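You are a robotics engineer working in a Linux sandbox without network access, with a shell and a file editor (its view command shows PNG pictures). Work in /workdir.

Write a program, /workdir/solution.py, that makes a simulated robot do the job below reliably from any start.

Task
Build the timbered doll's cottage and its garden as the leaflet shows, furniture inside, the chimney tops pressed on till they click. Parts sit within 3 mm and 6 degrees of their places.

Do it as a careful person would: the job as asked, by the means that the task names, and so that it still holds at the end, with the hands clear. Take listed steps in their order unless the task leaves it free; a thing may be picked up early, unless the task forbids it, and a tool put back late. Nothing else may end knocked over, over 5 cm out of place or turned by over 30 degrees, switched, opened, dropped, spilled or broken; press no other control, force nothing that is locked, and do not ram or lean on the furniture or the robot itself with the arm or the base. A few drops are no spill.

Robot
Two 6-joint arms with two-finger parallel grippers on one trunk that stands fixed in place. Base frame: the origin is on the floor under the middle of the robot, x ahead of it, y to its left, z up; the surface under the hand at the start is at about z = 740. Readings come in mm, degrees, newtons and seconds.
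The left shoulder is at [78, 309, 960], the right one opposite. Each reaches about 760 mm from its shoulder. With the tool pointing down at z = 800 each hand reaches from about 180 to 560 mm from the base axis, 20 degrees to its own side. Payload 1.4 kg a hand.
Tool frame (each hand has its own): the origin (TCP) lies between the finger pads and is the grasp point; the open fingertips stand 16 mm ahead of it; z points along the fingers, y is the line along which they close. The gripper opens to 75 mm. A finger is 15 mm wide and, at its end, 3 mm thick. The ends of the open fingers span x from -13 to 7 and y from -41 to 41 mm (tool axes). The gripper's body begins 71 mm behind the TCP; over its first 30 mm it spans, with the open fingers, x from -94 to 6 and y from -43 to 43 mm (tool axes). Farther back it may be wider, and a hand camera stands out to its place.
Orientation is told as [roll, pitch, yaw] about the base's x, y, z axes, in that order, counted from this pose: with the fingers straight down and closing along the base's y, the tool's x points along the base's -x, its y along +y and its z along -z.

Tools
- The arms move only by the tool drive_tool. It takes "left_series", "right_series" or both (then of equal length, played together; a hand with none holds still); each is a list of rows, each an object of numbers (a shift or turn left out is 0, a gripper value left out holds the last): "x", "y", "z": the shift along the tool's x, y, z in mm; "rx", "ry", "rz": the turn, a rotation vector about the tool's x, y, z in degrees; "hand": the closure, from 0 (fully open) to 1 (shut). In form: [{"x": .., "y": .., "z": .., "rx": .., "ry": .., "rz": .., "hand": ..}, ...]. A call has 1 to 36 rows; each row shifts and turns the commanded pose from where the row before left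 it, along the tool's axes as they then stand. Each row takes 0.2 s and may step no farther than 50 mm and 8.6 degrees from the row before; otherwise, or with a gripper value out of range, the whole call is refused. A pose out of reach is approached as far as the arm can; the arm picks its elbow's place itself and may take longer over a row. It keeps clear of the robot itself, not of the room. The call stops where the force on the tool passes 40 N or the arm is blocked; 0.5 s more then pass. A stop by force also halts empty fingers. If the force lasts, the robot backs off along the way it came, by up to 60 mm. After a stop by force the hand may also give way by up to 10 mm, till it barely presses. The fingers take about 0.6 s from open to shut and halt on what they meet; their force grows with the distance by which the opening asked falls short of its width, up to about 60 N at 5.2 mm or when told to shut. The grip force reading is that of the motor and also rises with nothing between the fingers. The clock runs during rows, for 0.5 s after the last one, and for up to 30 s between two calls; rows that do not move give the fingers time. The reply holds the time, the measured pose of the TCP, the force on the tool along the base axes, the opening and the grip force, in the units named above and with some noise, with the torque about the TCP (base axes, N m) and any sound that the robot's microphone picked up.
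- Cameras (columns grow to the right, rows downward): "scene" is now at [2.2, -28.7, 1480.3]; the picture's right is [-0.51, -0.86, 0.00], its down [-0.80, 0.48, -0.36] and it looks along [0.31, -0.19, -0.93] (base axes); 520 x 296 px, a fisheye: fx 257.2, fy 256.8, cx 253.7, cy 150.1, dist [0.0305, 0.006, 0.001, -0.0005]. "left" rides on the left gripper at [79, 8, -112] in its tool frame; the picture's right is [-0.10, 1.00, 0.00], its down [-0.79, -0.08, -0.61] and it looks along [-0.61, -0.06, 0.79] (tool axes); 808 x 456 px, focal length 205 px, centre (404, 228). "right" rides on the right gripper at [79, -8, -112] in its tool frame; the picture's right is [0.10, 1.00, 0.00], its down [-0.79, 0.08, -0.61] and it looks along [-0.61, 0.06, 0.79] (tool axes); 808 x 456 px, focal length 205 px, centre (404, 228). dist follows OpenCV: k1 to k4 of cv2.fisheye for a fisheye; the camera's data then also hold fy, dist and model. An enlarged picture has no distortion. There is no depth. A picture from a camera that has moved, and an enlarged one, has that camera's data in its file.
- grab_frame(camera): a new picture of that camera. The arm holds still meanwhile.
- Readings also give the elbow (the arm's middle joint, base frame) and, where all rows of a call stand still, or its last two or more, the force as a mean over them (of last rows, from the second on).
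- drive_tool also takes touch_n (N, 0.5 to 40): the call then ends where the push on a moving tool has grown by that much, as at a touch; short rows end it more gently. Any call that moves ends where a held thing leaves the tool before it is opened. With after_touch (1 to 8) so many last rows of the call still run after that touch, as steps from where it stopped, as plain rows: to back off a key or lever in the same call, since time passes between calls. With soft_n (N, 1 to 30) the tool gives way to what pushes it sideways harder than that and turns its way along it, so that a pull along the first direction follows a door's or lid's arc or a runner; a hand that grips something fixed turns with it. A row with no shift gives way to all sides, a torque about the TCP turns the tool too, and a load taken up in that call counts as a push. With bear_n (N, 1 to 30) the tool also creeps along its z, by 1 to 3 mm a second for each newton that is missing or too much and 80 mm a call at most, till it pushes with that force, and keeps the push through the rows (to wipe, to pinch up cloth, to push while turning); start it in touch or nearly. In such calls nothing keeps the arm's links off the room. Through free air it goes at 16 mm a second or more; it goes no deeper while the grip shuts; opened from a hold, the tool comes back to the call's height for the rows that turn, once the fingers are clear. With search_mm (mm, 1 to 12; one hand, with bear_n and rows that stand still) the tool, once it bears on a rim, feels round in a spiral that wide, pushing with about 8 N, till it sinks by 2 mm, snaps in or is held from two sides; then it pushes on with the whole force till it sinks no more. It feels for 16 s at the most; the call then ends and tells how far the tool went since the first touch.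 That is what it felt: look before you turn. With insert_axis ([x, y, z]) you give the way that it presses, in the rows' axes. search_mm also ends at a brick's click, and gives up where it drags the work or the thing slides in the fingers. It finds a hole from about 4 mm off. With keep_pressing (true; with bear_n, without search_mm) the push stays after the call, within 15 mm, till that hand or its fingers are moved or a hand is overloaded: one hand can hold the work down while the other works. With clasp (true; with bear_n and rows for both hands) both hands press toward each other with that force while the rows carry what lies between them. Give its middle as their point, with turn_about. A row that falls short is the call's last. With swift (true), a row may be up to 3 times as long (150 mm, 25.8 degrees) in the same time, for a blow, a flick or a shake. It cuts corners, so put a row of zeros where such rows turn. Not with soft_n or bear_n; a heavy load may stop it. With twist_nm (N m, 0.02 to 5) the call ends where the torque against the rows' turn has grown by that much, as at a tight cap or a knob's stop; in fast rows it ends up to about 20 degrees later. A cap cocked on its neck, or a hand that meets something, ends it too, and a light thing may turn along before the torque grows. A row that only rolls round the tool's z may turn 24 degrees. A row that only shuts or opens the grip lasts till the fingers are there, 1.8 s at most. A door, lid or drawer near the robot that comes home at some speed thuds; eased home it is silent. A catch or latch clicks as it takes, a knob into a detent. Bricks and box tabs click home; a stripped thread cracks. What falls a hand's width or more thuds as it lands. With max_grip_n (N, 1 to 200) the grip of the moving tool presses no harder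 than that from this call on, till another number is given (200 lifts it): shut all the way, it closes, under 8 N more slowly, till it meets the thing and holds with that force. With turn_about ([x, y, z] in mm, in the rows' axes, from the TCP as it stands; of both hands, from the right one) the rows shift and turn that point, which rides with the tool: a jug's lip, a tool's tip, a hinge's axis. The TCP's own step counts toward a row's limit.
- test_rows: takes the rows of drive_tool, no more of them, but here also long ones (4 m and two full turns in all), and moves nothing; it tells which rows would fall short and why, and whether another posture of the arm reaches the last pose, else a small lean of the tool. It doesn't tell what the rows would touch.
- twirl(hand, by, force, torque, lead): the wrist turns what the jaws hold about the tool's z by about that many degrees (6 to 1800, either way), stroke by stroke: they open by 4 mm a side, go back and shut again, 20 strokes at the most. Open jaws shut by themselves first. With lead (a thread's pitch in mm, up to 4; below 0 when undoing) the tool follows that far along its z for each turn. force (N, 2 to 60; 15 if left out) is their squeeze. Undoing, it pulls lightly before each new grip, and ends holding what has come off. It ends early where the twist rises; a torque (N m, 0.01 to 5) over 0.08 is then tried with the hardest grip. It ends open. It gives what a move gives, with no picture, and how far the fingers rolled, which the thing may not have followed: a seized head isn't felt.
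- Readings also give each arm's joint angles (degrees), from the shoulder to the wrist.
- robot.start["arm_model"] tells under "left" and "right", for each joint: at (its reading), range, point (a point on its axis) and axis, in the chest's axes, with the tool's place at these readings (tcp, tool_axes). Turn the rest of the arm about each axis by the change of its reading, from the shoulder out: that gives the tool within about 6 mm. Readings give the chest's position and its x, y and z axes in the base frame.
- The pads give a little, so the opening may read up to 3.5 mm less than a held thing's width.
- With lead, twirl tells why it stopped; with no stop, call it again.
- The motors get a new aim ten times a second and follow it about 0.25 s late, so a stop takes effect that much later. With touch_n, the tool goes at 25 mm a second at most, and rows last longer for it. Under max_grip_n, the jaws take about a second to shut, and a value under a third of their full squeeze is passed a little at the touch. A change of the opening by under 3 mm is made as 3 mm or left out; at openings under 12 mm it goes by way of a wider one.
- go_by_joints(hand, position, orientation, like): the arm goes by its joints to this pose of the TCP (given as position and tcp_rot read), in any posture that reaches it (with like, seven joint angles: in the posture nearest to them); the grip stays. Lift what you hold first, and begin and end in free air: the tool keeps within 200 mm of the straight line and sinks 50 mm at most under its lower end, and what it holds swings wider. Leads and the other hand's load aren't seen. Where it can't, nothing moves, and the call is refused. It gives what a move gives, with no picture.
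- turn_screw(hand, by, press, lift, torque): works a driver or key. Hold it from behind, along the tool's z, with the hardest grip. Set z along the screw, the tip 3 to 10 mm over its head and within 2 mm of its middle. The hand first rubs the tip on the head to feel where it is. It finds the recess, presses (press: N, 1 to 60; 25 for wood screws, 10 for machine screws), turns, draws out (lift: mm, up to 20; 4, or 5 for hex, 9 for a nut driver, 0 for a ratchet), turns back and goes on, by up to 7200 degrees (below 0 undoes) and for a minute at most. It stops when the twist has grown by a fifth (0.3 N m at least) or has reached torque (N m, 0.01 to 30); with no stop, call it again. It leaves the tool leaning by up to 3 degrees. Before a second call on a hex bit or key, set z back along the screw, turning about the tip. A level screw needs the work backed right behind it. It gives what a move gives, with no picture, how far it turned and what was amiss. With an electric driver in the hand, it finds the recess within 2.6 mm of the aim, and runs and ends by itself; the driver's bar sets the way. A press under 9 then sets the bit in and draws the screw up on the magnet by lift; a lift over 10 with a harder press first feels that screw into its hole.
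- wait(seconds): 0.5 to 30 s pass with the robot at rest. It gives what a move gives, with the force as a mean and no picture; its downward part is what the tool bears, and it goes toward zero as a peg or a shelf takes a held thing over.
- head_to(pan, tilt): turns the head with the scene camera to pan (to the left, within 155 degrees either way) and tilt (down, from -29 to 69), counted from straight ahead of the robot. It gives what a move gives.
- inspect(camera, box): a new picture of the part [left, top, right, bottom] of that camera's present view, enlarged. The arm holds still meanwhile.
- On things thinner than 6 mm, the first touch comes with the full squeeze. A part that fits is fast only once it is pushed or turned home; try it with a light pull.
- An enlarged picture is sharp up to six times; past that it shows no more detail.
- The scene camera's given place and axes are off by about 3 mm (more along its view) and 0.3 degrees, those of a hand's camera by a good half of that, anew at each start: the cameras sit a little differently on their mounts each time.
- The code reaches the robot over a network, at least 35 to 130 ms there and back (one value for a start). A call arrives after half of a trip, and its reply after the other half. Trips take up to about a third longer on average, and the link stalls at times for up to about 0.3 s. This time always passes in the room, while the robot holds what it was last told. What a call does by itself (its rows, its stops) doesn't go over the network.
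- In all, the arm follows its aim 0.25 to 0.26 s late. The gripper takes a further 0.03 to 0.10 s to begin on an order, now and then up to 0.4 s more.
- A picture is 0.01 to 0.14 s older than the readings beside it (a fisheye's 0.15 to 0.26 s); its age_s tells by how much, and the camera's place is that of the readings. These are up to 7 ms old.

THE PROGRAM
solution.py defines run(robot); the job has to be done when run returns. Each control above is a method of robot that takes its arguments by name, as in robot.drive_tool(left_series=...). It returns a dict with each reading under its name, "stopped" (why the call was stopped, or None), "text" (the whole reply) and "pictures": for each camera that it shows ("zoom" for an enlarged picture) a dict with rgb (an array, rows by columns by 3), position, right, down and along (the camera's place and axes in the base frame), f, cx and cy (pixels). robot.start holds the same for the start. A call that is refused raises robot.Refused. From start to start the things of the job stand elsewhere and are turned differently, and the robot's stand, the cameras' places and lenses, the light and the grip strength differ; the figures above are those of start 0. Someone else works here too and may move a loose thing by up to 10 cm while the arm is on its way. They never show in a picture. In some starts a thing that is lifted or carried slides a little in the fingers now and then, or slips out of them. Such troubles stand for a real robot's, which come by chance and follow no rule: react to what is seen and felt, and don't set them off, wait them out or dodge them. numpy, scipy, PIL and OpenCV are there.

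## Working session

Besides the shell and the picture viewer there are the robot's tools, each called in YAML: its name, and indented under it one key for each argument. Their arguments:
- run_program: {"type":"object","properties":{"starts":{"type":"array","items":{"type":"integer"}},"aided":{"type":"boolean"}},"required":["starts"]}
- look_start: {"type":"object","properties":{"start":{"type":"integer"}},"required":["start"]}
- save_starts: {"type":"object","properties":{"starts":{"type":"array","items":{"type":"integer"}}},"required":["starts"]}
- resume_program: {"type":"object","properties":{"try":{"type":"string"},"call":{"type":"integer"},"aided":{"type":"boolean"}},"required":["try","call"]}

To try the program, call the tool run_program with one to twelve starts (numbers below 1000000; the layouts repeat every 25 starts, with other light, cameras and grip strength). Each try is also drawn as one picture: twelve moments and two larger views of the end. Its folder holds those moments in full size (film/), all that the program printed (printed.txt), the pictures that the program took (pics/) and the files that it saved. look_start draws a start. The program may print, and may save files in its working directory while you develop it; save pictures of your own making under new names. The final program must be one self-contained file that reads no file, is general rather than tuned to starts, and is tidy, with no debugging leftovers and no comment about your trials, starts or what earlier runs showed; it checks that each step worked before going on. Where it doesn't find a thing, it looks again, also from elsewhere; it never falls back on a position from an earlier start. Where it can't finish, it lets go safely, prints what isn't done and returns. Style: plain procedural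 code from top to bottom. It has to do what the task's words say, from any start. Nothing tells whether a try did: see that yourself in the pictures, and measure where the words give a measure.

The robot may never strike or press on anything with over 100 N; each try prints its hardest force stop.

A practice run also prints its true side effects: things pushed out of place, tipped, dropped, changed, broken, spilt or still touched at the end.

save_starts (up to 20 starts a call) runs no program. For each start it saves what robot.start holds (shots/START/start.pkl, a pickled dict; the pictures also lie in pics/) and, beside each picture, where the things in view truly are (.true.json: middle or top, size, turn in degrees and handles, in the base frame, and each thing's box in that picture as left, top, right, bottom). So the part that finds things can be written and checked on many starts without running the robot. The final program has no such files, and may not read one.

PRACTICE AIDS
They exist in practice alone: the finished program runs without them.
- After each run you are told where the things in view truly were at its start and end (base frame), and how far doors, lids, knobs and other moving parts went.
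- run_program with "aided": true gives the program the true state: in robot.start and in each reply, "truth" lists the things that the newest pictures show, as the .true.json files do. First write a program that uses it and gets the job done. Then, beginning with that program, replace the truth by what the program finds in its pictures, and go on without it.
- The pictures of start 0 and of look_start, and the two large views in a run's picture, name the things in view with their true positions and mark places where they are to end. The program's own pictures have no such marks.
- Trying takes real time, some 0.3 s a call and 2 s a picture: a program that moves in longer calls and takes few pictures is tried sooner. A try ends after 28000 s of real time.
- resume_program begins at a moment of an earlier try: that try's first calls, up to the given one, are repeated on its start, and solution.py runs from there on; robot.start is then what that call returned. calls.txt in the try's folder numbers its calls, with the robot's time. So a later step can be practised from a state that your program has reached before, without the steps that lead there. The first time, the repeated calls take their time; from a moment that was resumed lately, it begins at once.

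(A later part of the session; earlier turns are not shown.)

```bash
cd /workdir && ls && cat dev/go.sh && cat solution.py && wc -l src/*.py
```

```text
dev
pics
runs
shots
solution.py
src
start0
tab.py
v
#!/bin/bash
# go.sh "python kwargs for dev_run"
cat > /workdir/solution.py <<X
import sys; sys.path.insert(0,'/workdir/dev')
from lib import *
def run(robot): dev_run(robot,$1)
X
import sys; sys.path.insert(0,'/workdir/dev')
from lib import *
def run(robot): dev_run(robot,)
   171 src/a_geom.py
   240 src/b_kit.py
   233 src/c_see.py
   168 src/d_arm.py
   147 src/e_plan.py
   340 src/e_route.py
   131 src/f_move.py
   174 src/g_look.py
   336 src/h_find.py
   301 src/i_work.py
    82 src/y_run.py
  2323 total
```

```bash
cd /workdir && cat src/y_run.py && cat src/i_work.py
```

```text
# ---------------------------------------------------------------------------
# The job
# ---------------------------------------------------------------------------

def new_job(robot):
    job = {"robot": robot, "arms": {hand: make_arm(robot.start, hand) for hand in HANDS}, "parts": [], "clicks": 0,
           "dice": np.random.default_rng(0), "eye": np.eye(4), "kit": pose((520, 0, 749))}
    holders = list(HOLDERS)
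    for name, goal, depth in STEPS:
        holder = next((holder for holder in holders if holder[0] == name), None)
        job["parts"].append({"kind": name, "goal": goal, "depth": depth, "hand": None, "done": False, "seen at": np.zeros(3),
                             "tried": [], "T": flat_pose(*holders.pop(holders.index(holder))[1:3]) if holder else None})
    for arm, side in zip(job["arms"].values(), (1, -1)):
        arm["kit"] = inverse(job["kit"])
        arm["park"] = solve_joints(arm, pose((200, 420 * side, 980), turn(Z, 30 * side) @ DOWN))[0]
    return job


def get_bearings(job):
    """Finds the kit, learns the arms' errors and finds the loose parts."""
    for hand, arm in job["arms"].items():
        drive(job, hand, eased(arm, arm["q"], arm["park"], 70))
    find_kit(job)
    for hand in HANDS:
        calibrate_mount(job, hand)
        calibrate_arm(job, hand)
        park(job, hand)
    DEBUG_save(job, "calibrated")


def recover(job):
    """After a mishap: notes what has slipped from the fingers and frees the hands."""
    for hand, arm in job["arms"].items():
        if arm["held"] and not holds(job, arm["held"]):
            note_free(job, arm["held"], None)
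        if arm_clearance(arm, surroundings(job, hand), arm["q"], arm["width"], 10, load_of(arm)) < 5:
            lift(job, hand, 15)


def build_in(job, part):
    """Gets one part into its place; tells whether that worked."""
    for _ in range(14):
        try:
            if part["T"] is None and not part["hand"] and not survey(job, [part], part["seen at"]):
                return False
            if part["kind"] == "pot" and not part["end seen"]:
                look_at_end(job, part)
                continue
            leg = next_leg(job, part)
            DEBUG_leg(job, part, leg)
            if leg is None:
                return False
            {"take": take, "table": set_down, "hand": hand_over, "goal": fit_in}[leg["to"]](job, part, leg)
            if part["done"]:
                return True
        except Mishap as mishap:
            print(f"{part['kind']}: {mishap}")
            DEBUG("   MISHAP", mishap)
            recover(job)
    return False


def build(job):
    survey(job, missing_parts(job), (0, 500))
    DEBUG_save(job, "surveyed")
    for part in job["parts"]:
        if not part["done"]:
            if not build_in(job, part):
                print("Not done:", ", ".join(part["kind"] for part in job["parts"] if not part["done"]))
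                if part["hand"] or part["kind"] not in ("pot", "barrel", "tree", "fence"):
                    break
            DEBUG_save(job, part["kind"])
    for hand in HANDS:
        park(job, hand)


def run(robot):
    job = new_job(robot)
    get_bearings(job)
    build(job)


# ---------------------------------------------------------------------------
# Taking, passing and fitting parts
# ---------------------------------------------------------------------------

FIRM, LIGHT = 200, 8  # limits of the grip's force


def corners_of(kind, T, margin=4.0):
    return apply(T, box_corners(kind["shape"]["low"].min(0) - margin, kind["shape"]["high"].max(0) + margin))


def nearest_variant(kind, T, like):
    """The pose that puts a part where T does and is most like the pose like."""
    if not kind["turns"]:
        R = T[:3, :3].T @ like[:3, :3]
        return T @ flat_pose(0, 0, 0, np.degrees(np.arctan2(R[1, 0] - R[0, 1], R[0, 0] + R[1, 1])))
    return min(variants(kind, T), key=lambda variant: gap(variant, like)[1])


def foot_errors(kind, T, goal):
    """How far the corners of a part's underside are beside their places at the most, and how far above them."""
    points = kind["shape"]["points"]
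    foot = box_corners(points[points[:, 2] < 3].min(0), points[points[:, 2] < 3].max(0)) * [1, 1, 0] * bool(kind["turns"])
    errors = apply(T, foot) - apply(goal, foot)
    return np.linalg.norm(errors[:, :2], axis=1).max(), errors[:, 2].max()


def opening_for(job, part, hand, tool, width):
    """How wide the fingers may be opened around a part without meeting anything."""
    around = surroundings(job, hand, [part])
    rooms = {extra: clearance(around, finger_points(tool, width + extra), 3) for extra in (12, 9, 6)}
    return next(width + extra for extra, room in rooms.items() if room > rooms[6] - 0.3)


def holds(job, part):
    return job["arms"][part["hand"]]["width"] > max(part["width"] - 4.5, 0.6)


def note_held(job, part, hand, leg, tool):
    """Notes that a hand has shut on a part, having aimed for the pose tool."""
    slide = twist_between(np.eye(4), inverse(tool) @ tool_of(job["arms"][hand])) * [1, 0, 1, 0, 1, 0]
    job["arms"][hand]["held"] = part
    part.update({"hand": hand, "T": None, "in hand": inverse(leg["G"] @ nudged(np.eye(4), slide)), "width": leg["width"],
                 "pad": leg["pad"], "expected": leg["expected"], "likeness": 0.7})


def note_free(job, part, T):
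    part.update({"seen at": part_pose(job, part)[:3, 3], "T": T})
    job["arms"][part["hand"]]["held"], part["hand"] = None, None


def close_on(job, hand, tool, width, newtons=FIRM):
    """Slides the open fingers over a part to the true pose tool, and shuts them; tells whether they hold it."""
    arm = job["arms"][hand]
    approach(job, hand, backed(tool, BACK_OFF + 6), backed(tool, 20))
    for tolerance in (1.2, 1.5, 1.8, 4):
        error = approach(job, hand, backed(tool, 16), tool)
        DEBUG("   close_on", error[:3], np.degrees(error[3:]))
        if "out of reach" in job["reply"]["text"] and np.linalg.norm(error[:3]) > 3:
            break
        if np.linalg.norm(error[:3]) < tolerance:
            set_opening(job, hand, 0, max_grip_n=newtons)
            DEBUG("   grip", arm["width"], width, job["reply"][hand + "_grasp_force"])
            return max(width - 4.5, 0.6) < arm["width"] < width + (2 if newtons == FIRM else 6)
    return False


def lift(job, hand, rise, **options):
    """Raises the tool straight up, and then further from the shoulder."""
    arm, tool = job["arms"][hand], tool_of(job["arms"][hand])
    aims = aims_through(arm, line(tool, shifted(tool, rise * Z), 7)) if rise else [arm["aim"]]
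    q = solve_joints(arm, aims[-1])[0]
    drive(job, hand, aims + eased(arm, q, q - [0, 3.5, 0, 0, 0, 0], 30), still=0, **options)


def withdraw(job, hand, opening):
    """Opens the fingers and draws them back."""
    tool = tool_of(job["arms"][hand])
    set_opening(job, hand, opening)
    glide(job, hand, line(tool, shifted(backed(tool, BACK_OFF), 3 * Z), 7))


def take(job, part, leg):
    """Picks a part up, unless a last look shows that it does not lie as was thought."""
    hand, kind, thought = leg["hand"], KINDS[part["kind"]], part["T"]
    opening = opening_for(job, part, hand, leg["tool"], leg["width"] + abs(leg["lean"]) / 3)
    part["tried"].append((hand, leg["tool"]))
    arrive(job, hand, backed(leg["tool"], BACK_OFF), opening)
    take_stock(job, hand, corners_of(kind, thought, 90))
    if part["T"] is not thought:
        return
    view, bodies = look(job, hand, corners_of(kind, thought, 8)), scenery(job, [part])
    T, _, found = fit_part(kind, [view], bodies, thought, spread((2.5, 2.5, 0.6), (1.5, 1.5, 4)), (16, 10, 6, 3))
    DEBUG("   last look %.2f" % found, twist_between(thought, T)[:3], np.degrees(twist_between(thought, T)[3:]))
    DEBUG_view(view, bodies, dict(part, T=T), "take")
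    part["T"] = T if is_there(kind, T, [view], bodies, found) else None
    if part["T"] is None:
        take_stock(job, hand, corners_of(kind, thought, 120))
        return
    if gap(T, thought)[0] > 5 or gap(T, thought)[1] > 8:
        return
    # Leaning pads would wrench a part that stands in a slot, so they hold it lightly till it is out.
    tool = T @ inverse(thought) @ leg["tool"]
    if not close_on(job, hand, tool, leg["width"], LIGHT if leg["lean"] else FIRM):
        withdraw(job, hand, opening)
        return
    note_held(job, part, hand, leg, tool)
    lift(job, hand, rise_at(part, T))
    if leg["lean"]:
        set_opening(job, hand, 0, max_grip_n=FIRM)
        DEBUG("   tightened", job["arms"][hand]["width"], job["reply"][hand + "_grasp_force"])


def find_in_hand(job, part, views, bodies):
    """Where a part that has slid or turned between the pads may be now."""
    kind, tool, dice = KINDS[part["kind"]], tool_of(job["arms"][part["hand"]]), job["dice"]
    views = [weigh(view, bodies, 4) for view in views]

    def vary(trials, step):
        slide = dice.normal(0, step, (len(trials), 3))
        return jostled(kind, trials, np.c_[4 * slide[:, :2] @ tool[:3, [0, 2]].T, 0.2 * slide[:, 2:] * tool[:3, 1]])

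    seeds = vary(np.tile(part_pose(job, part), (1500, 1, 1)), 2.5)
    return climb(seeds, lambda trials: support_for(kind, trials, views)[0], vary)[0][0]


def measure_held(job, part, hands, points=np.zeros((0, 3))):
    """Finds how a held part sits in the hand, from views that also take in points; returns the views."""
    kind, T = KINDS[part["kind"]], part_pose(job, part)
    if not holds(job, part):
        raise Mishap(f"the {part['kind']} has slipped out")
    views, bodies = [look(job, hand, np.r_[corners_of(kind, T), points]) for hand in hands], scenery(job, [part])
    seen, cov, found = fit_part(kind, views, bodies, T, spread(2, 2), (14, 8, 5, 3, 2))
    if found < 0.8 * part["likeness"] or not is_there(kind, seen, views, bodies, found):
        wider = [look(job, hand, np.r_[corners_of(kind, T, 25), points]) for hand in hands]
        guess = fit_part(kind, wider, bodies, find_in_hand(job, part, wider, bodies), spread(2, 3), (14, 8, 5, 3))[0]
        again = fit_part(kind, views, bodies, guess, spread(2, 2), (8, 5, 3, 2))
        DEBUG("   searched in hand %.2f -> %.2f" % (found, again[2]), gap(seen, again[0]))
        seen, cov, found = again if again[2] > found + 0.03 else (seen, cov, found)
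    DEBUG("   held %.2f" % found, ["%.2f" % v["found"] for v in views], twist_between(T, seen)[:3], np.degrees(twist_between(T, seen)[3:]), "sd", np.sqrt(np.diag(cov))[:3])
    DEBUG_view(views, bodies, dict(part, T=seen), "held")
    if found < 0.25:
        raise Mishap(f"the {part['kind']} cannot be made out in the hand")
    part.update({"in hand": inverse(tool_of(job["arms"][part["hand"]])) @ seen, "likeness": found})
    return views


def let_go(job, part):
    hand = part["hand"]
    relax(job, hand)
    opening = opening_for(job, part, hand, tool_of(job["arms"][hand]), part["width"])
    note_free(job, part, part_pose(job, part))
    withdraw(job, hand, opening)


def stand_up(job, part, lean):
    """Loosens the grip on a panel that leans in the mouths of its grooves, and nudges it upright so that it slides down."""
    hand, T = part["hand"], part_pose(job, part)
    tool, pad = tool_of(job["arms"][hand]), apply(T, part["pad"])
    relax(job, hand)
    note_free(job, part, T)
    set_opening(job, hand, part["width"] + 9)
    wrist, way = apply(tool, WRIST), -unit(T[:3, 2] * [1, 1, 0])
    angle = np.degrees((part["pad"][2] * np.sin(np.radians(abs(lean))) + 4.5) / np.linalg.norm(np.cross(pad - wrist, way)))
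    glide(job, hand, line(tool, turned(tool, turn(np.cross(pad - wrist, way), angle), wrist), 1.5), still=4)
    withdraw(job, hand, part["width"] + 13)


def set_down(job, part, leg):
    """Puts a held part on the mat, to be taken anew."""
    hand = part["hand"]
    arm = job["arms"][hand]
    arrive(job, hand, shifted(leg["tool"], 18 * Z))
    measure_held(job, part, [hand])
    tool = leg["T"] @ inverse(part["in hand"])
    if gap(tool, leg["tool"])[0] > 6 or gap(tool, leg["tool"])[1] > 8:
        return
    approach(job, hand, shifted(tool, 24 * Z), shifted(tool, 6 * Z))
    drive(job, hand, [aim_for(arm, T) for T in line(shifted(tool, 6 * Z), tool, 3)] + [aim_for(arm, tool, -2 * Z)])
    let_go(job, part)
    part["T"] = leg["T"]
    lift(job, hand, 0)


def hand_over(job, part, leg):
    """Passes a held part to the other hand."""
    giver, taker = part["hand"], other_hand(part["hand"])
    thought, width = part["in hand"], part["width"]
    park(job, taker)
    travel(job, giver, joints_for(job["arms"][giver], leg["T"] @ inverse(thought)))
    grip = leg["turn"] @ leg["G"]
    travel(job, taker, joints_for(job["arms"][taker], backed(part_pose(job, part) @ grip, STAND_OFF)), leg["width"] + 12)
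    approach(job, taker, backed(part_pose(job, part) @ grip, STAND_OFF - 3), backed(part_pose(job, part) @ grip, 45), 0.9)
    measure_held(job, part, [taker, giver])
    if gap(thought, part["in hand"])[0] > 4 or gap(thought, part["in hand"])[1] > 6:
        return
    tool = part_pose(job, part) @ grip
    if not close_on(job, taker, tool, leg["width"]):
        withdraw(job, taker, leg["width"] + 12)
        return
    job["arms"][giver]["held"] = None
    note_held(job, part, taker, leg, tool)
    withdraw(job, giver, width + 12)
    glide(job, giver, line(tool_of(job["arms"][giver]), backed(tool_of(job["arms"][giver]), 30), 15), still=0)
    park(job, giver)


def call_watcher(job, part, points):
    """Brings the free hand's camera to see points from another side than the holding hand's; returns the hands that see."""
    hand, helper = part["hand"], other_hand(part["hand"])
    own = unit(((tool_of(job["arms"][hand]) @ job["arms"][hand]["mount"])[:3, 3] - points.mean(0)) * [1, 1, 0])
    return [hand] + [helper] * go_to_view(job, helper, points, lambda sides: 4 * (sides @ own) ** 2 + 2.5 * sides[:, 2] ** 2)


def measure_bearer(job, part, views):
    bearer = bearer_of(job, part)
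    if bearer:
        T, _, found = fit_part(KINDS[bearer["kind"]], views, scenery(job, [bearer]), bearer["T"], spread(0.8, 0.5), (8, 5, 3, 2))
        DEBUG("   bearer %.2f" % found, twist_between(bearer["goal"], T)[:3], np.degrees(twist_between(bearer["goal"], T)[3:]))
        bearer["T"] = T if found > 0.4 else bearer["T"]


def fit_in(job, part, leg):
    """Lowers a held part into its place, guided by the cameras, and lets it go."""
    hand, kind, depth = part["hand"], KINDS[part["kind"]], part["depth"]
    arm, lean = job["arms"][hand], turn(np.cross(leg["tool"][:3, 1], Z), leg["lean"])

    def place(sunk):
        goal = nearest_variant(kind, goal_of(job, part), leg["T"])
        return pose(goal[:3, 3] + (depth - sunk) * Z, lean @ goal[:3, :3])

    def tool(sunk):
        return place(sunk) @ inverse(part["in hand"])

    def measure():
        measure_bearer(job, part, measure_held(job, part, hands, mouth))

    def errors(sunk):
        return foot_errors(kind, part_pose(job, part), place(sunk))

    def lower(start, end, newtons):
        aims = [aim_for(arm, T) for T in line(tool(start), tool(end), 4)]
        drive(job, hand, aims + [aim_for(arm, tool(end), -Z * newtons * share) for share in (0.5, 1)])
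        DEBUG("   lowered to", end, "errors %.2f %.2f" % errors(end), arm["force"])

    planned, mouth = tool(0), corners_of(kind, place(0), 6) * [1, 1, 0] + (place(0)[2, 3] + 2) * Z
    part["tried"].append((hand, planned))
    arrive(job, hand, tool(-12))
    hands = call_watcher(job, part, np.r_[mouth, corners_of(kind, place(-4), 0)])
    measure()
    if gap(planned, tool(0))[0] > 6 or gap(planned, tool(0))[1] > 7:
        return
    first, clicks = min(leg["sunk"], 8), job["clicks"]
    for attempt in range(12):
        for rehearsal in range(6):
            approach(job, hand, tool(-4 - RUN_UP), tool(-4))
            DEBUG("   hover %.2f %.2f" % errors(-4))
            if errors(-4)[0] < 0.5 + 0.1 * rehearsal and abs(errors(-4)[1]) < 3:
                break
        measure()
        DEBUG("   aligned %.2f %.2f" % errors(-4))
        if errors(-4)[0] < 0.9 + 0.05 * attempt:
            lower(-4, first, 3)
            measure()
            DEBUG("   entered %.2f %.2f" % errors(first))
            if errors(first)[1] < (first - 2.5 if leg["lean"] or part["kind"] == "pot" else 1.3 + 0.25 * (first - 3)):
                break
    else:
        lift(job, hand, 15)
        raise Mishap(f"the {part['kind']} does not go in")
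    if leg["sunk"] > first:
        lower(first, leg["sunk"], 3)
    for newtons in (8, 13, 18, 23, 28, 33) if part["kind"] == "pot" else ():
        if job["clicks"] > clicks:
            break
        drive(job, hand, [aim_for(arm, tool(depth), -Z * newtons)], still=2)
        DEBUG("   pushed", newtons, "errors %.2f %.2f" % errors(depth), arm["force"], job["clicks"])
    if leg["lean"]:
        stand_up(job, part, leg["lean"])
    else:
        let_go(job, part)
    check_placed(job, part, hands)
    lift(job, hand, 0)


def check_placed(job, part, hands):
    """Measures how a part that was let go sits, and marks it done if that is well."""
    kind, bodies, left_at = KINDS[part["kind"]], scenery(job, [part]), part["T"]
    part["T"] = goal = nearest_variant(kind, goal_of(job, part), left_at)
    views = [look(job, hand, np.r_[corners_of(kind, goal, 8), corners_of(kind, left_at, 8)]) for hand in hands]
    T, _, found = fit_part(kind, views, bodies, goal, spread(2, 2), (14, 8, 5, 3, 2))
    if found < 0.6:
        fits = [fit_part(kind, views, bodies, guess, spread(2, 2), (14, 8, 5, 3, 2)) for guess in line(goal, left_at, 6)]
        T, _, found = max(fits + [(T, None, found + 0.05)], key=lambda result: result[2])
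    off, angle = gap(T, nearest_variant(kind, goal, T))
    DEBUG("   placed %.2f off %.2f angle %.2f" % (found, off, angle), T[:3, 3] - part["goal"][:3, 3])
    DEBUG_view(views, bodies, dict(part, T=T), "placed")
    part["T"] = T if is_there(kind, T, views, bodies, found) else None
    part["done"] = part["T"] is not None and off < 2 and angle < 3.5
```

run_program:
  starts: [5,3,0,1,14,10]

```text
start 5: the program ran to its end; ended at 1678 s after 927 calls; force stops 0; side effects: cottage fence a is still touched; picture: runs/034_start5/film.png
truly, at the start (base frame, mm): long wall panel middle [478.0, 152.0, 778.0], turned -90.0 degrees; red door panel middle [426.0, 240.0, 778.0], turned -90.0 degrees; side wall panel middle [374.0, 120.0, 778.0], turned -90.0 degrees; window panel middle [374.0, 240.0, 778.0], turned -90.0 degrees; side wall panel middle [426.0, 120.0, 778.0], turned -90.0 degrees; window panel middle [322.0, 102.0, 778.0], turned -90.0 degrees; brick fireplace middle [425.0, 192.0, 772.0], turned -99.0 degrees; stair flight middle [463.0, 276.0, 773.0], turned -37.0 degrees; loft floor middle [233.0, 110.0, 763.0], turned 76.0 degrees; gable panel middle [318.0, -295.0, 774.0], turned -90.0 degrees; gable panel middle [370.0, -295.0, 774.0], turned -90.0 degrees; attic cot middle [387.0, -447.0, 757.0], turned 106.0 degrees; slate roof middle [450.0, -330.0, 788.0], turned -90.0 degrees; chimney stack middle [271.0, -416.0, 764.0], turned -54.0 degrees; picket fence middle [288.0, -25.0, 763.0], turned -90.0 degrees; picket fence middle [288.0, -135.0, 763.0], turned -90.0 degrees
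truly, at the end (base frame, mm): red door panel middle [404.0, -79.0, 792.0], turned -90.0 degrees; side wall panel middle [444.0, -150.0, 792.0], turned 180.0 degrees; window panel middle [404.0, -125.0, 792.0], turned -90.0 degrees; side wall panel middle [444.0, -10.0, 792.0], turned 0.0 degrees; window panel middle [404.0, -35.0, 792.0], turned -90.0 degrees; loft floor middle [444.0, -80.0, 835.0], turned -90.0 degrees; gable panel middle [444.0, -10.0, 851.0], turned -180.0 degrees; gable panel middle [445.0, -150.0, 851.0], turned -180.0 degrees; slate roof middle [445.0, -79.0, 860.0], turned -90.0 degrees; chimney stack middle [445.0, -127.0, 906.0], turned -89.0 degrees; picket fence middle [203.0, 418.0, 957.0], turned 28.0 degrees; picket fence middle [288.0, -135.0, 763.0], turned -90.0 degrees; tiny apple tree middle [416.0, 26.0, 798.0], turned 76.0 degrees; rain butt middle [408.0, -182.0, 775.0], turned -80.0 degrees; chimney top middle [173.0, -63.0, 746.0], turned 168.0 degrees; chimney top middle [445.0, -137.0, 922.0], turned 107.0 degrees
Not done: pot, pot, barrel, tree, fence, fence
fence: the fence does not go in
Not done: pot, fence, fence

start 3: the program ran to its end; ended at 1483 s after 863 calls; force stops 0; side effects: cottage pot b is still touched; picture: runs/034_start3/film.png
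truly, at the start (base frame, mm): long wall panel middle [528.0, 302.0, 778.0], turned -90.0 degrees; red door panel middle [476.0, 390.0, 778.0], turned -90.0 degrees; side wall panel middle [424.0, 270.0, 778.0], turned -90.0 degrees; window panel middle [424.0, 390.0, 778.0], turned -90.0 degrees; side wall panel middle [476.0, 270.0, 778.0], turned -90.0 degrees; window panel middle [372.0, 252.0, 778.0], turned -90.0 degrees; brick fireplace middle [513.0, 457.0, 772.0], turned 107.0 degrees; stair flight middle [254.0, 83.0, 773.0], turned 125.0 degrees; loft floor middle [292.0, 305.0, 763.0], turned -90.0 degrees; gable panel middle [368.0, -145.0, 774.0], turned -90.0 degrees; gable panel middle [420.0, -145.0, 774.0], turned -90.0 degrees; attic cot middle [343.0, -62.0, 757.0], turned 98.0 degrees; slate roof middle [495.0, -299.0, 788.0], turned 53.0 degrees; chimney stack middle [314.0, -148.0, 764.0], turned 72.0 degrees; picket fence middle [338.0, 125.0, 763.0], turned -90.0 degrees; picket fence middle [338.0, 15.0, 763.0], turned -90.0 degrees
truly, at the end (base frame, mm): red door panel middle [454.0, 70.0, 792.0], turned 90.0 degrees; side wall panel middle [494.0, 0.0, 792.0], turned 0.0 degrees; window panel middle [454.0, 25.0, 792.0], turned 90.0 degrees; side wall panel middle [494.0, 140.0, 792.0], turned 0.0 degrees; window panel middle [454.0, 115.0, 792.0], turned 90.0 degrees; loft floor middle [495.0, 70.0, 835.0], turned -90.0 degrees; gable panel middle [496.0, 140.0, 851.0], turned -1.0 degrees; gable panel middle [494.0, -1.0, 851.0], turned -180.0 degrees; slate roof middle [495.0, 70.0, 860.0], turned -90.0 degrees; chimney stack middle [183.0, -421.0, 964.0], turned 58.0 degrees; picket fence middle [338.0, 125.0, 763.0], turned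 -90.0 degrees; picket fence middle [338.0, 15.0, 763.0], turned -90.0 degrees; tiny apple tree middle [239.0, 7.0, 755.0], turned -74.0 degrees; rain butt middle [295.0, -105.0, 761.0], turned 178.0 degrees; chimney top middle [261.0, -280.0, 755.0], turned 79.0 degrees; chimney top middle [202.0, -420.0, 967.0], turned 91.0 degrees
pot: the right arm was stopped: stopped in row 3 (right hand): the arm was blocked; the commanded pose is now the measured one
pot: the right arm was stopped: stopped in row 3 (right hand): the arm was blocked; the commanded pose is now the measured one
pot: the pot cannot be made out in the hand
pot: the pot cannot be made out in the hand
pot: the pot cannot be made out in the hand
pot: the pot cannot be made out in the hand
pot: the pot cannot be made out in the hand
pot: the pot cannot be made out in the hand
pot: the pot cannot be made out in the hand
pot: the pot cannot be made out in the hand
pot: the pot cannot be made out in the hand
pot: the pot cannot be made out in the hand
Not done: pot, pot, barrel, tree, fence, fence

start 0: the program ran to its end; ended at 910 s after 456 calls; force stops 0; side effects: cottage back is still touched; picture: runs/034_start0/film.png
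truly, at the start (base frame, mm): long wall panel middle [628.0, 152.0, 778.0], turned -90.0 degrees; red door panel middle [576.0, 240.0, 778.0], turned -90.0 degrees; side wall panel middle [524.0, 120.0, 778.0], turned -90.0 degrees; window panel middle [524.0, 240.0, 778.0], turned -90.0 degrees; side wall panel middle [576.0, 120.0, 778.0], turned -90.0 degrees; window panel middle [472.0, 102.0, 778.0], turned -90.0 degrees; brick fireplace middle [514.0, 304.0, 772.0], turned -99.0 degrees; stair flight middle [404.0, 326.0, 764.0], turned 161.0 degrees; loft floor middle [392.0, 155.0, 763.0], turned -90.0 degrees; gable panel middle [468.0, -295.0, 774.0], turned -90.0 degrees; gable panel middle [520.0, -295.0, 774.0], turned -90.0 degrees; attic cot middle [331.0, -411.0, 755.0], turned -20.0 degrees; slate roof middle [600.0, -330.0, 788.0], turned -90.0 degrees; chimney stack middle [390.0, -439.0, 764.0], turned 139.0 degrees; picket fence middle [438.0, -25.0, 763.0], turned -90.0 degrees; picket fence middle [438.0, -135.0, 763.0], turned -90.0 degrees
truly, at the end (base frame, mm): long wall panel middle [188.0, 419.0, 910.0], turned 31.0 degrees; red door panel middle [573.0, 241.0, 778.0], turned -90.0 degrees; side wall panel middle [521.0, 121.0, 778.0], turned -90.0 degrees; window panel middle [521.0, 241.0, 778.0], turned -90.0 degrees; side wall panel middle [573.0, 121.0, 778.0], turned -90.0 degrees; window panel middle [469.0, 103.0, 778.0], turned -90.0 degrees; brick fireplace middle [593.0, -121.0, 786.0], turned 90.0 degrees; stair flight middle [608.0, -50.0, 787.0], turned -90.0 degrees; loft floor middle [389.0, 155.0, 763.0], turned -90.0 degrees; gable panel middle [467.0, -294.0, 774.0], turned -90.0 degrees; gable panel middle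 [519.0, -294.0, 774.0], turned -90.0 degrees; attic cot middle [331.0, -411.0, 755.0], turned -20.0 degrees; slate roof middle [599.0, -329.0, 788.0], turned -90.0 degrees; chimney stack middle [390.0, -439.0, 764.0], turned 140.0 degrees; picket fence middle [436.0, -25.0, 763.0], turned -90.0 degrees; picket fence middle [436.0, -135.0, 763.0], turned -90.0 degrees
long wall: the long wall cannot be made out in the hand
long wall: the long wall cannot be made out in the hand
long wall: the long wall cannot be made out in the hand
long wall: the long wall cannot be made out in the hand
long wall: the long wall cannot be made out in the hand
long wall: the long wall cannot be made out in the hand
long wall: the long wall cannot be made out in the hand
Not done: long wall, side wall, side wall, door, window, window, loft, cot, gable, gable, roof, chimney, pot, pot, barrel, tree, fence, fence

start 1: the program ran to its end; ended at 502 s after 250 calls; force stops 1, the hardest at 40 N; side effects: cottage back is still touched; picture: runs/034_start1/film.png
truly, at the start (base frame, mm): long wall panel middle [578.0, 302.0, 778.0], turned -90.0 degrees; red door panel middle [526.0, 390.0, 778.0], turned -90.0 degrees; side wall panel middle [474.0, 270.0, 778.0], turned -90.0 degrees; window panel middle [474.0, 390.0, 778.0], turned -90.0 degrees; side wall panel middle [526.0, 270.0, 778.0], turned -90.0 degrees; window panel middle [422.0, 252.0, 778.0], turned -90.0 degrees; brick fireplace middle [540.0, 441.0, 772.0], turned 38.0 degrees; stair flight middle [419.0, 437.0, 773.0], turned 165.0 degrees; loft floor middle [342.0, 305.0, 763.0], turned -90.0 degrees; gable panel middle [418.0, -145.0, 774.0], turned -90.0 degrees; gable panel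 middle [470.0, -145.0, 774.0], turned -90.0 degrees; attic cot middle [292.0, -301.0, 757.0], turned 88.0 degrees; slate roof middle [538.0, -316.0, 783.0], turned -147.0 degrees; chimney stack middle [371.0, -84.0, 764.0], turned -34.0 degrees; picket fence middle [388.0, 125.0, 763.0], turned -90.0 degrees; picket fence middle [388.0, 15.0, 763.0], turned -90.0 degrees
truly, at the end (base frame, mm): long wall panel middle [213.0, 402.0, 952.0], turned 27.0 degrees; red door panel middle [526.0, 390.0, 778.0], turned -90.0 degrees; side wall panel middle [474.0, 270.0, 778.0], turned -90.0 degrees; window panel middle [474.0, 390.0, 778.0], turned -90.0 degrees; side wall panel middle [526.0, 270.0, 778.0], turned -90.0 degrees; window panel middle [422.0, 252.0, 778.0], turned -90.0 degrees; brick fireplace middle [545.0, 28.0, 786.0], turned 90.0 degrees; stair flight middle [560.0, 98.0, 787.0], turned -90.0 degrees; loft floor middle [342.0, 305.0, 763.0], turned -90.0 degrees; gable panel middle [418.0, -145.0, 774.0], turned -90.0 degrees; gable panel middle [470.0, -145.0, 774.0], turned -90.0 degrees; attic cot middle [292.0, -301.0, 757.0], turned 88.0 degrees; slate roof middle [538.0, -316.0, 783.0], turned -147.0 degrees; chimney stack middle [371.0, -84.0, 764.0], turned -34.0 degrees; picket fence middle [388.0, 125.0, 763.0], turned -90.0 degrees; picket fence middle [388.0, 15.0, 763.0], turned -90.0 degrees
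long wall: the left arm was stopped: stopped in row 3 (left hand): the force on the tool passed its limit at 40 N (the readings are from after the stop); the commanded pose is now the measured one
Not done: long wall, side wall, side wall, door, window, window, loft, cot, gable, gable, roof, chimney, pot, pot, barrel, tree, fence, fence

start 14: the program ran to its end; ended at 219 s after 105 calls; force stops 0; side effects: none; picture: runs/034_start14/film.png
truly, at the start (base frame, mm): long wall panel middle [478.0, 102.0, 778.0], turned -90.0 degrees; red door panel middle [426.0, 190.0, 778.0], turned -90.0 degrees; side wall panel middle [374.0, 70.0, 778.0], turned -90.0 degrees; window panel middle [374.0, 190.0, 778.0], turned -90.0 degrees; side wall panel middle [426.0, 70.0, 778.0], turned -90.0 degrees; window panel middle [322.0, 52.0, 778.0], turned -90.0 degrees; brick fireplace middle [475.0, 228.0, 772.0], turned 139.0 degrees; stair flight middle [189.0, -15.0, 773.0], turned -170.0 degrees; loft floor middle [266.0, 251.0, 763.0], turned -178.0 degrees; gable panel middle [318.0, -345.0, 774.0], turned -90.0 degrees; gable panel middle [370.0, -345.0, 774.0], turned -90.0 degrees; attic cot middle [333.0, -442.0, 757.0], turned -73.0 degrees; slate roof middle [434.0, -491.0, 788.0], turned 89.0 degrees; chimney stack middle [232.0, -400.0, 764.0], turned 141.0 degrees; picket fence middle [288.0, -75.0, 763.0], turned -90.0 degrees; picket fence middle [288.0, -185.0, 763.0], turned -90.0 degrees
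truly, at the end (base frame, mm): long wall panel middle [478.0, 102.0, 778.0], turned -90.0 degrees; red door panel middle [426.0, 190.0, 778.0], turned -90.0 degrees; side wall panel middle [374.0, 70.0, 778.0], turned -90.0 degrees; window panel middle [374.0, 190.0, 778.0], turned -90.0 degrees; side wall panel middle [426.0, 70.0, 778.0], turned -90.0 degrees; window panel middle [322.0, 52.0, 778.0], turned -90.0 degrees; brick fireplace middle [475.0, 228.0, 772.0], turned 139.0 degrees; stair flight middle [189.0, -15.0, 773.0], turned -170.0 degrees; loft floor middle [266.0, 251.0, 763.0], turned -178.0 degrees; gable panel middle [318.0, -345.0, 774.0], turned -90.0 degrees; gable panel middle [370.0, -345.0, 774.0], turned -90.0 degrees; attic cot middle [333.0, -442.0, 757.0], turned -73.0 degrees; slate roof middle [434.0, -491.0, 788.0], turned 89.0 degrees; chimney stack middle [232.0, -400.0, 764.0], turned 141.0 degrees; picket fence middle [288.0, -75.0, 763.0], turned -90.0 degrees; picket fence middle [288.0, -185.0, 763.0], turned -90.0 degrees
Not done: stair, fireplace, long wall, side wall, side wall, door, window, window, loft, cot, gable, gable, roof, chimney, pot, pot, barrel, tree, fence, fence

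start 10: the program ran to its end; ended at 2096 s after 1205 calls; force stops 0; side effects: cottage pot b is still touched; picture: runs/034_start10/film.png
truly, at the start (base frame, mm): long wall panel middle [578.0, 152.0, 778.0], turned -90.0 degrees; red door panel middle [526.0, 240.0, 778.0], turned -90.0 degrees; side wall panel middle [474.0, 120.0, 778.0], turned -90.0 degrees; window panel middle [474.0, 240.0, 778.0], turned -90.0 degrees; side wall panel middle [526.0, 120.0, 778.0], turned -90.0 degrees; window panel middle [422.0, 102.0, 778.0], turned -90.0 degrees; brick fireplace middle [429.0, 270.0, 772.0], turned -77.0 degrees; stair flight middle [565.0, 301.0, 773.0], turned -166.0 degrees; loft floor middle [342.0, 155.0, 763.0], turned -90.0 degrees; gable panel middle [418.0, -295.0, 774.0], turned -90.0 degrees; gable panel middle [470.0, -295.0, 774.0], turned -90.0 degrees; attic cot middle [307.0, -370.0, 757.0], turned -152.0 degrees; slate roof middle [550.0, -330.0, 788.0], turned -90.0 degrees; chimney stack middle [321.0, -239.0, 764.0], turned 41.0 degrees; picket fence middle [388.0, -25.0, 763.0], turned -90.0 degrees; picket fence middle [388.0, -135.0, 763.0], turned -90.0 degrees
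truly, at the end (base frame, mm): red door panel middle [504.0, -80.0, 792.0], turned -90.0 degrees; side wall panel middle [544.0, -150.0, 792.0], turned -180.0 degrees; window panel middle [505.0, -126.0, 792.0], turned -90.0 degrees; window panel middle [504.0, -36.0, 792.0], turned -90.0 degrees; loft floor middle [545.0, -80.0, 835.0], turned -90.0 degrees; gable panel middle [544.0, -150.0, 851.0], turned -180.0 degrees; slate roof middle [545.0, -80.0, 860.0], turned -91.0 degrees; chimney stack middle [197.0, 404.0, 970.0], turned 119.0 degrees; picket fence middle [388.0, -25.0, 763.0], turned -90.0 degrees; picket fence middle [388.0, -135.0, 763.0], turned -90.0 degrees; tiny apple tree middle [325.0, -4.0, 760.0], turned -85.0 degrees; rain butt middle [383.0, -343.0, 761.0], turned -21.0 degrees; chimney top middle [365.0, 9.0, 755.0], turned -31.0 degrees; chimney top middle [205.0, 420.0, 972.0], turned 133.0 degrees
stair: the stair cannot be made out in the hand
pot: the pot cannot be made out in the hand
pot: the pot cannot be made out in the hand
pot: the pot cannot be made out in the hand
pot: the left arm was stopped: stopped in row 3 (left hand): the arm was blocked; the commanded pose is now the measured one
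pot: the left arm was stopped: stopped in row 3 (left hand): the arm was blocked; the commanded pose is now the measured one
pot: the pot does not go in
pot: the left arm was stopped: stopped in row 3 (left hand): the arm was blocked; the commanded pose is now the measured one
pot: the left arm was stopped: stopped in row 3 (left hand): the arm was blocked; the commanded pose is now the measured one
pot: the left arm was stopped: stopped in row 3 (left hand): the arm was blocked; the commanded pose is now the measured one
pot: the left arm was stopped: stopped in row 3 (left hand): the arm was blocked; the commanded pose is now the measured one
Not done: pot, pot, barrel, tree, fence, fence
```

```bash
cd /workdir && grep -n "LEG\|MISHAP\|placed" runs/034_start5/log.txt | cut -c1-170 | head -100
```

```text
77: 111    placed 0.80 off 1.06 angle 0.16 [ 0.64 -0.83 -0.18]
102: 152    placed 0.58 off 1.09 angle 0.63 [ 1.   -0.44  0.06]
123: 187    placed 0.84 off 0.39 angle 0.27 [-0.34  0.16 -0.11]
143: 223    placed 0.76 off 0.15 angle 0.16 [ 0.04 -0.14  0.04]
162: 257    placed 0.74 off 0.29 angle 0.05 [-0.17  0.23  0.02]
188: 298    placed 0.81 off 0.70 angle 0.46 [-0.62  0.32 -0.03]
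208: 333    placed 0.86 off 0.36 angle 0.26 [-0.07 -0.3   0.17]
227: 367    placed 0.82 off 0.17 angle 0.35 [ 0.02 -0.13  0.11]
257: 412    placed 0.82 off 0.51 angle 0.10 [0.18 0.25 0.41]
285: 452    placed 0.43 off 1.73 angle 1.85 [1.68 1.27 0.36]
312: 494    placed 0.74 off 0.51 angle 0.14 [0.56 0.4  0.55]
331: 523    placed 0.75 off 0.44 angle 0.03 [0.52 0.01 0.59]
375: 579    placed 0.74 off 1.75 angle 0.16 [ 0.41  0.99 -0.35]
397: 611    placed 0.79 off 2.02 angle 0.40 [0.66 2.11 0.94]
419: 644    placed 0.62 off 0.62 angle 0.64 [-0.51  1.1   0.79]
434: 680 pot NO LEG
469: 727    placed 0.51 off 1.96 angle 0.73 [0.84 2.69 0.81]
487: 759    placed 0.61 off 0.72 angle 0.30 [-0.04  0.6   0.4 ]
523: 812    placed 0.59 off 0.51 angle 0.02 [-0.21 -0.4  -0.25]
620: 924    MISHAP the fence does not go in
621: 924 fence NO LEG
```

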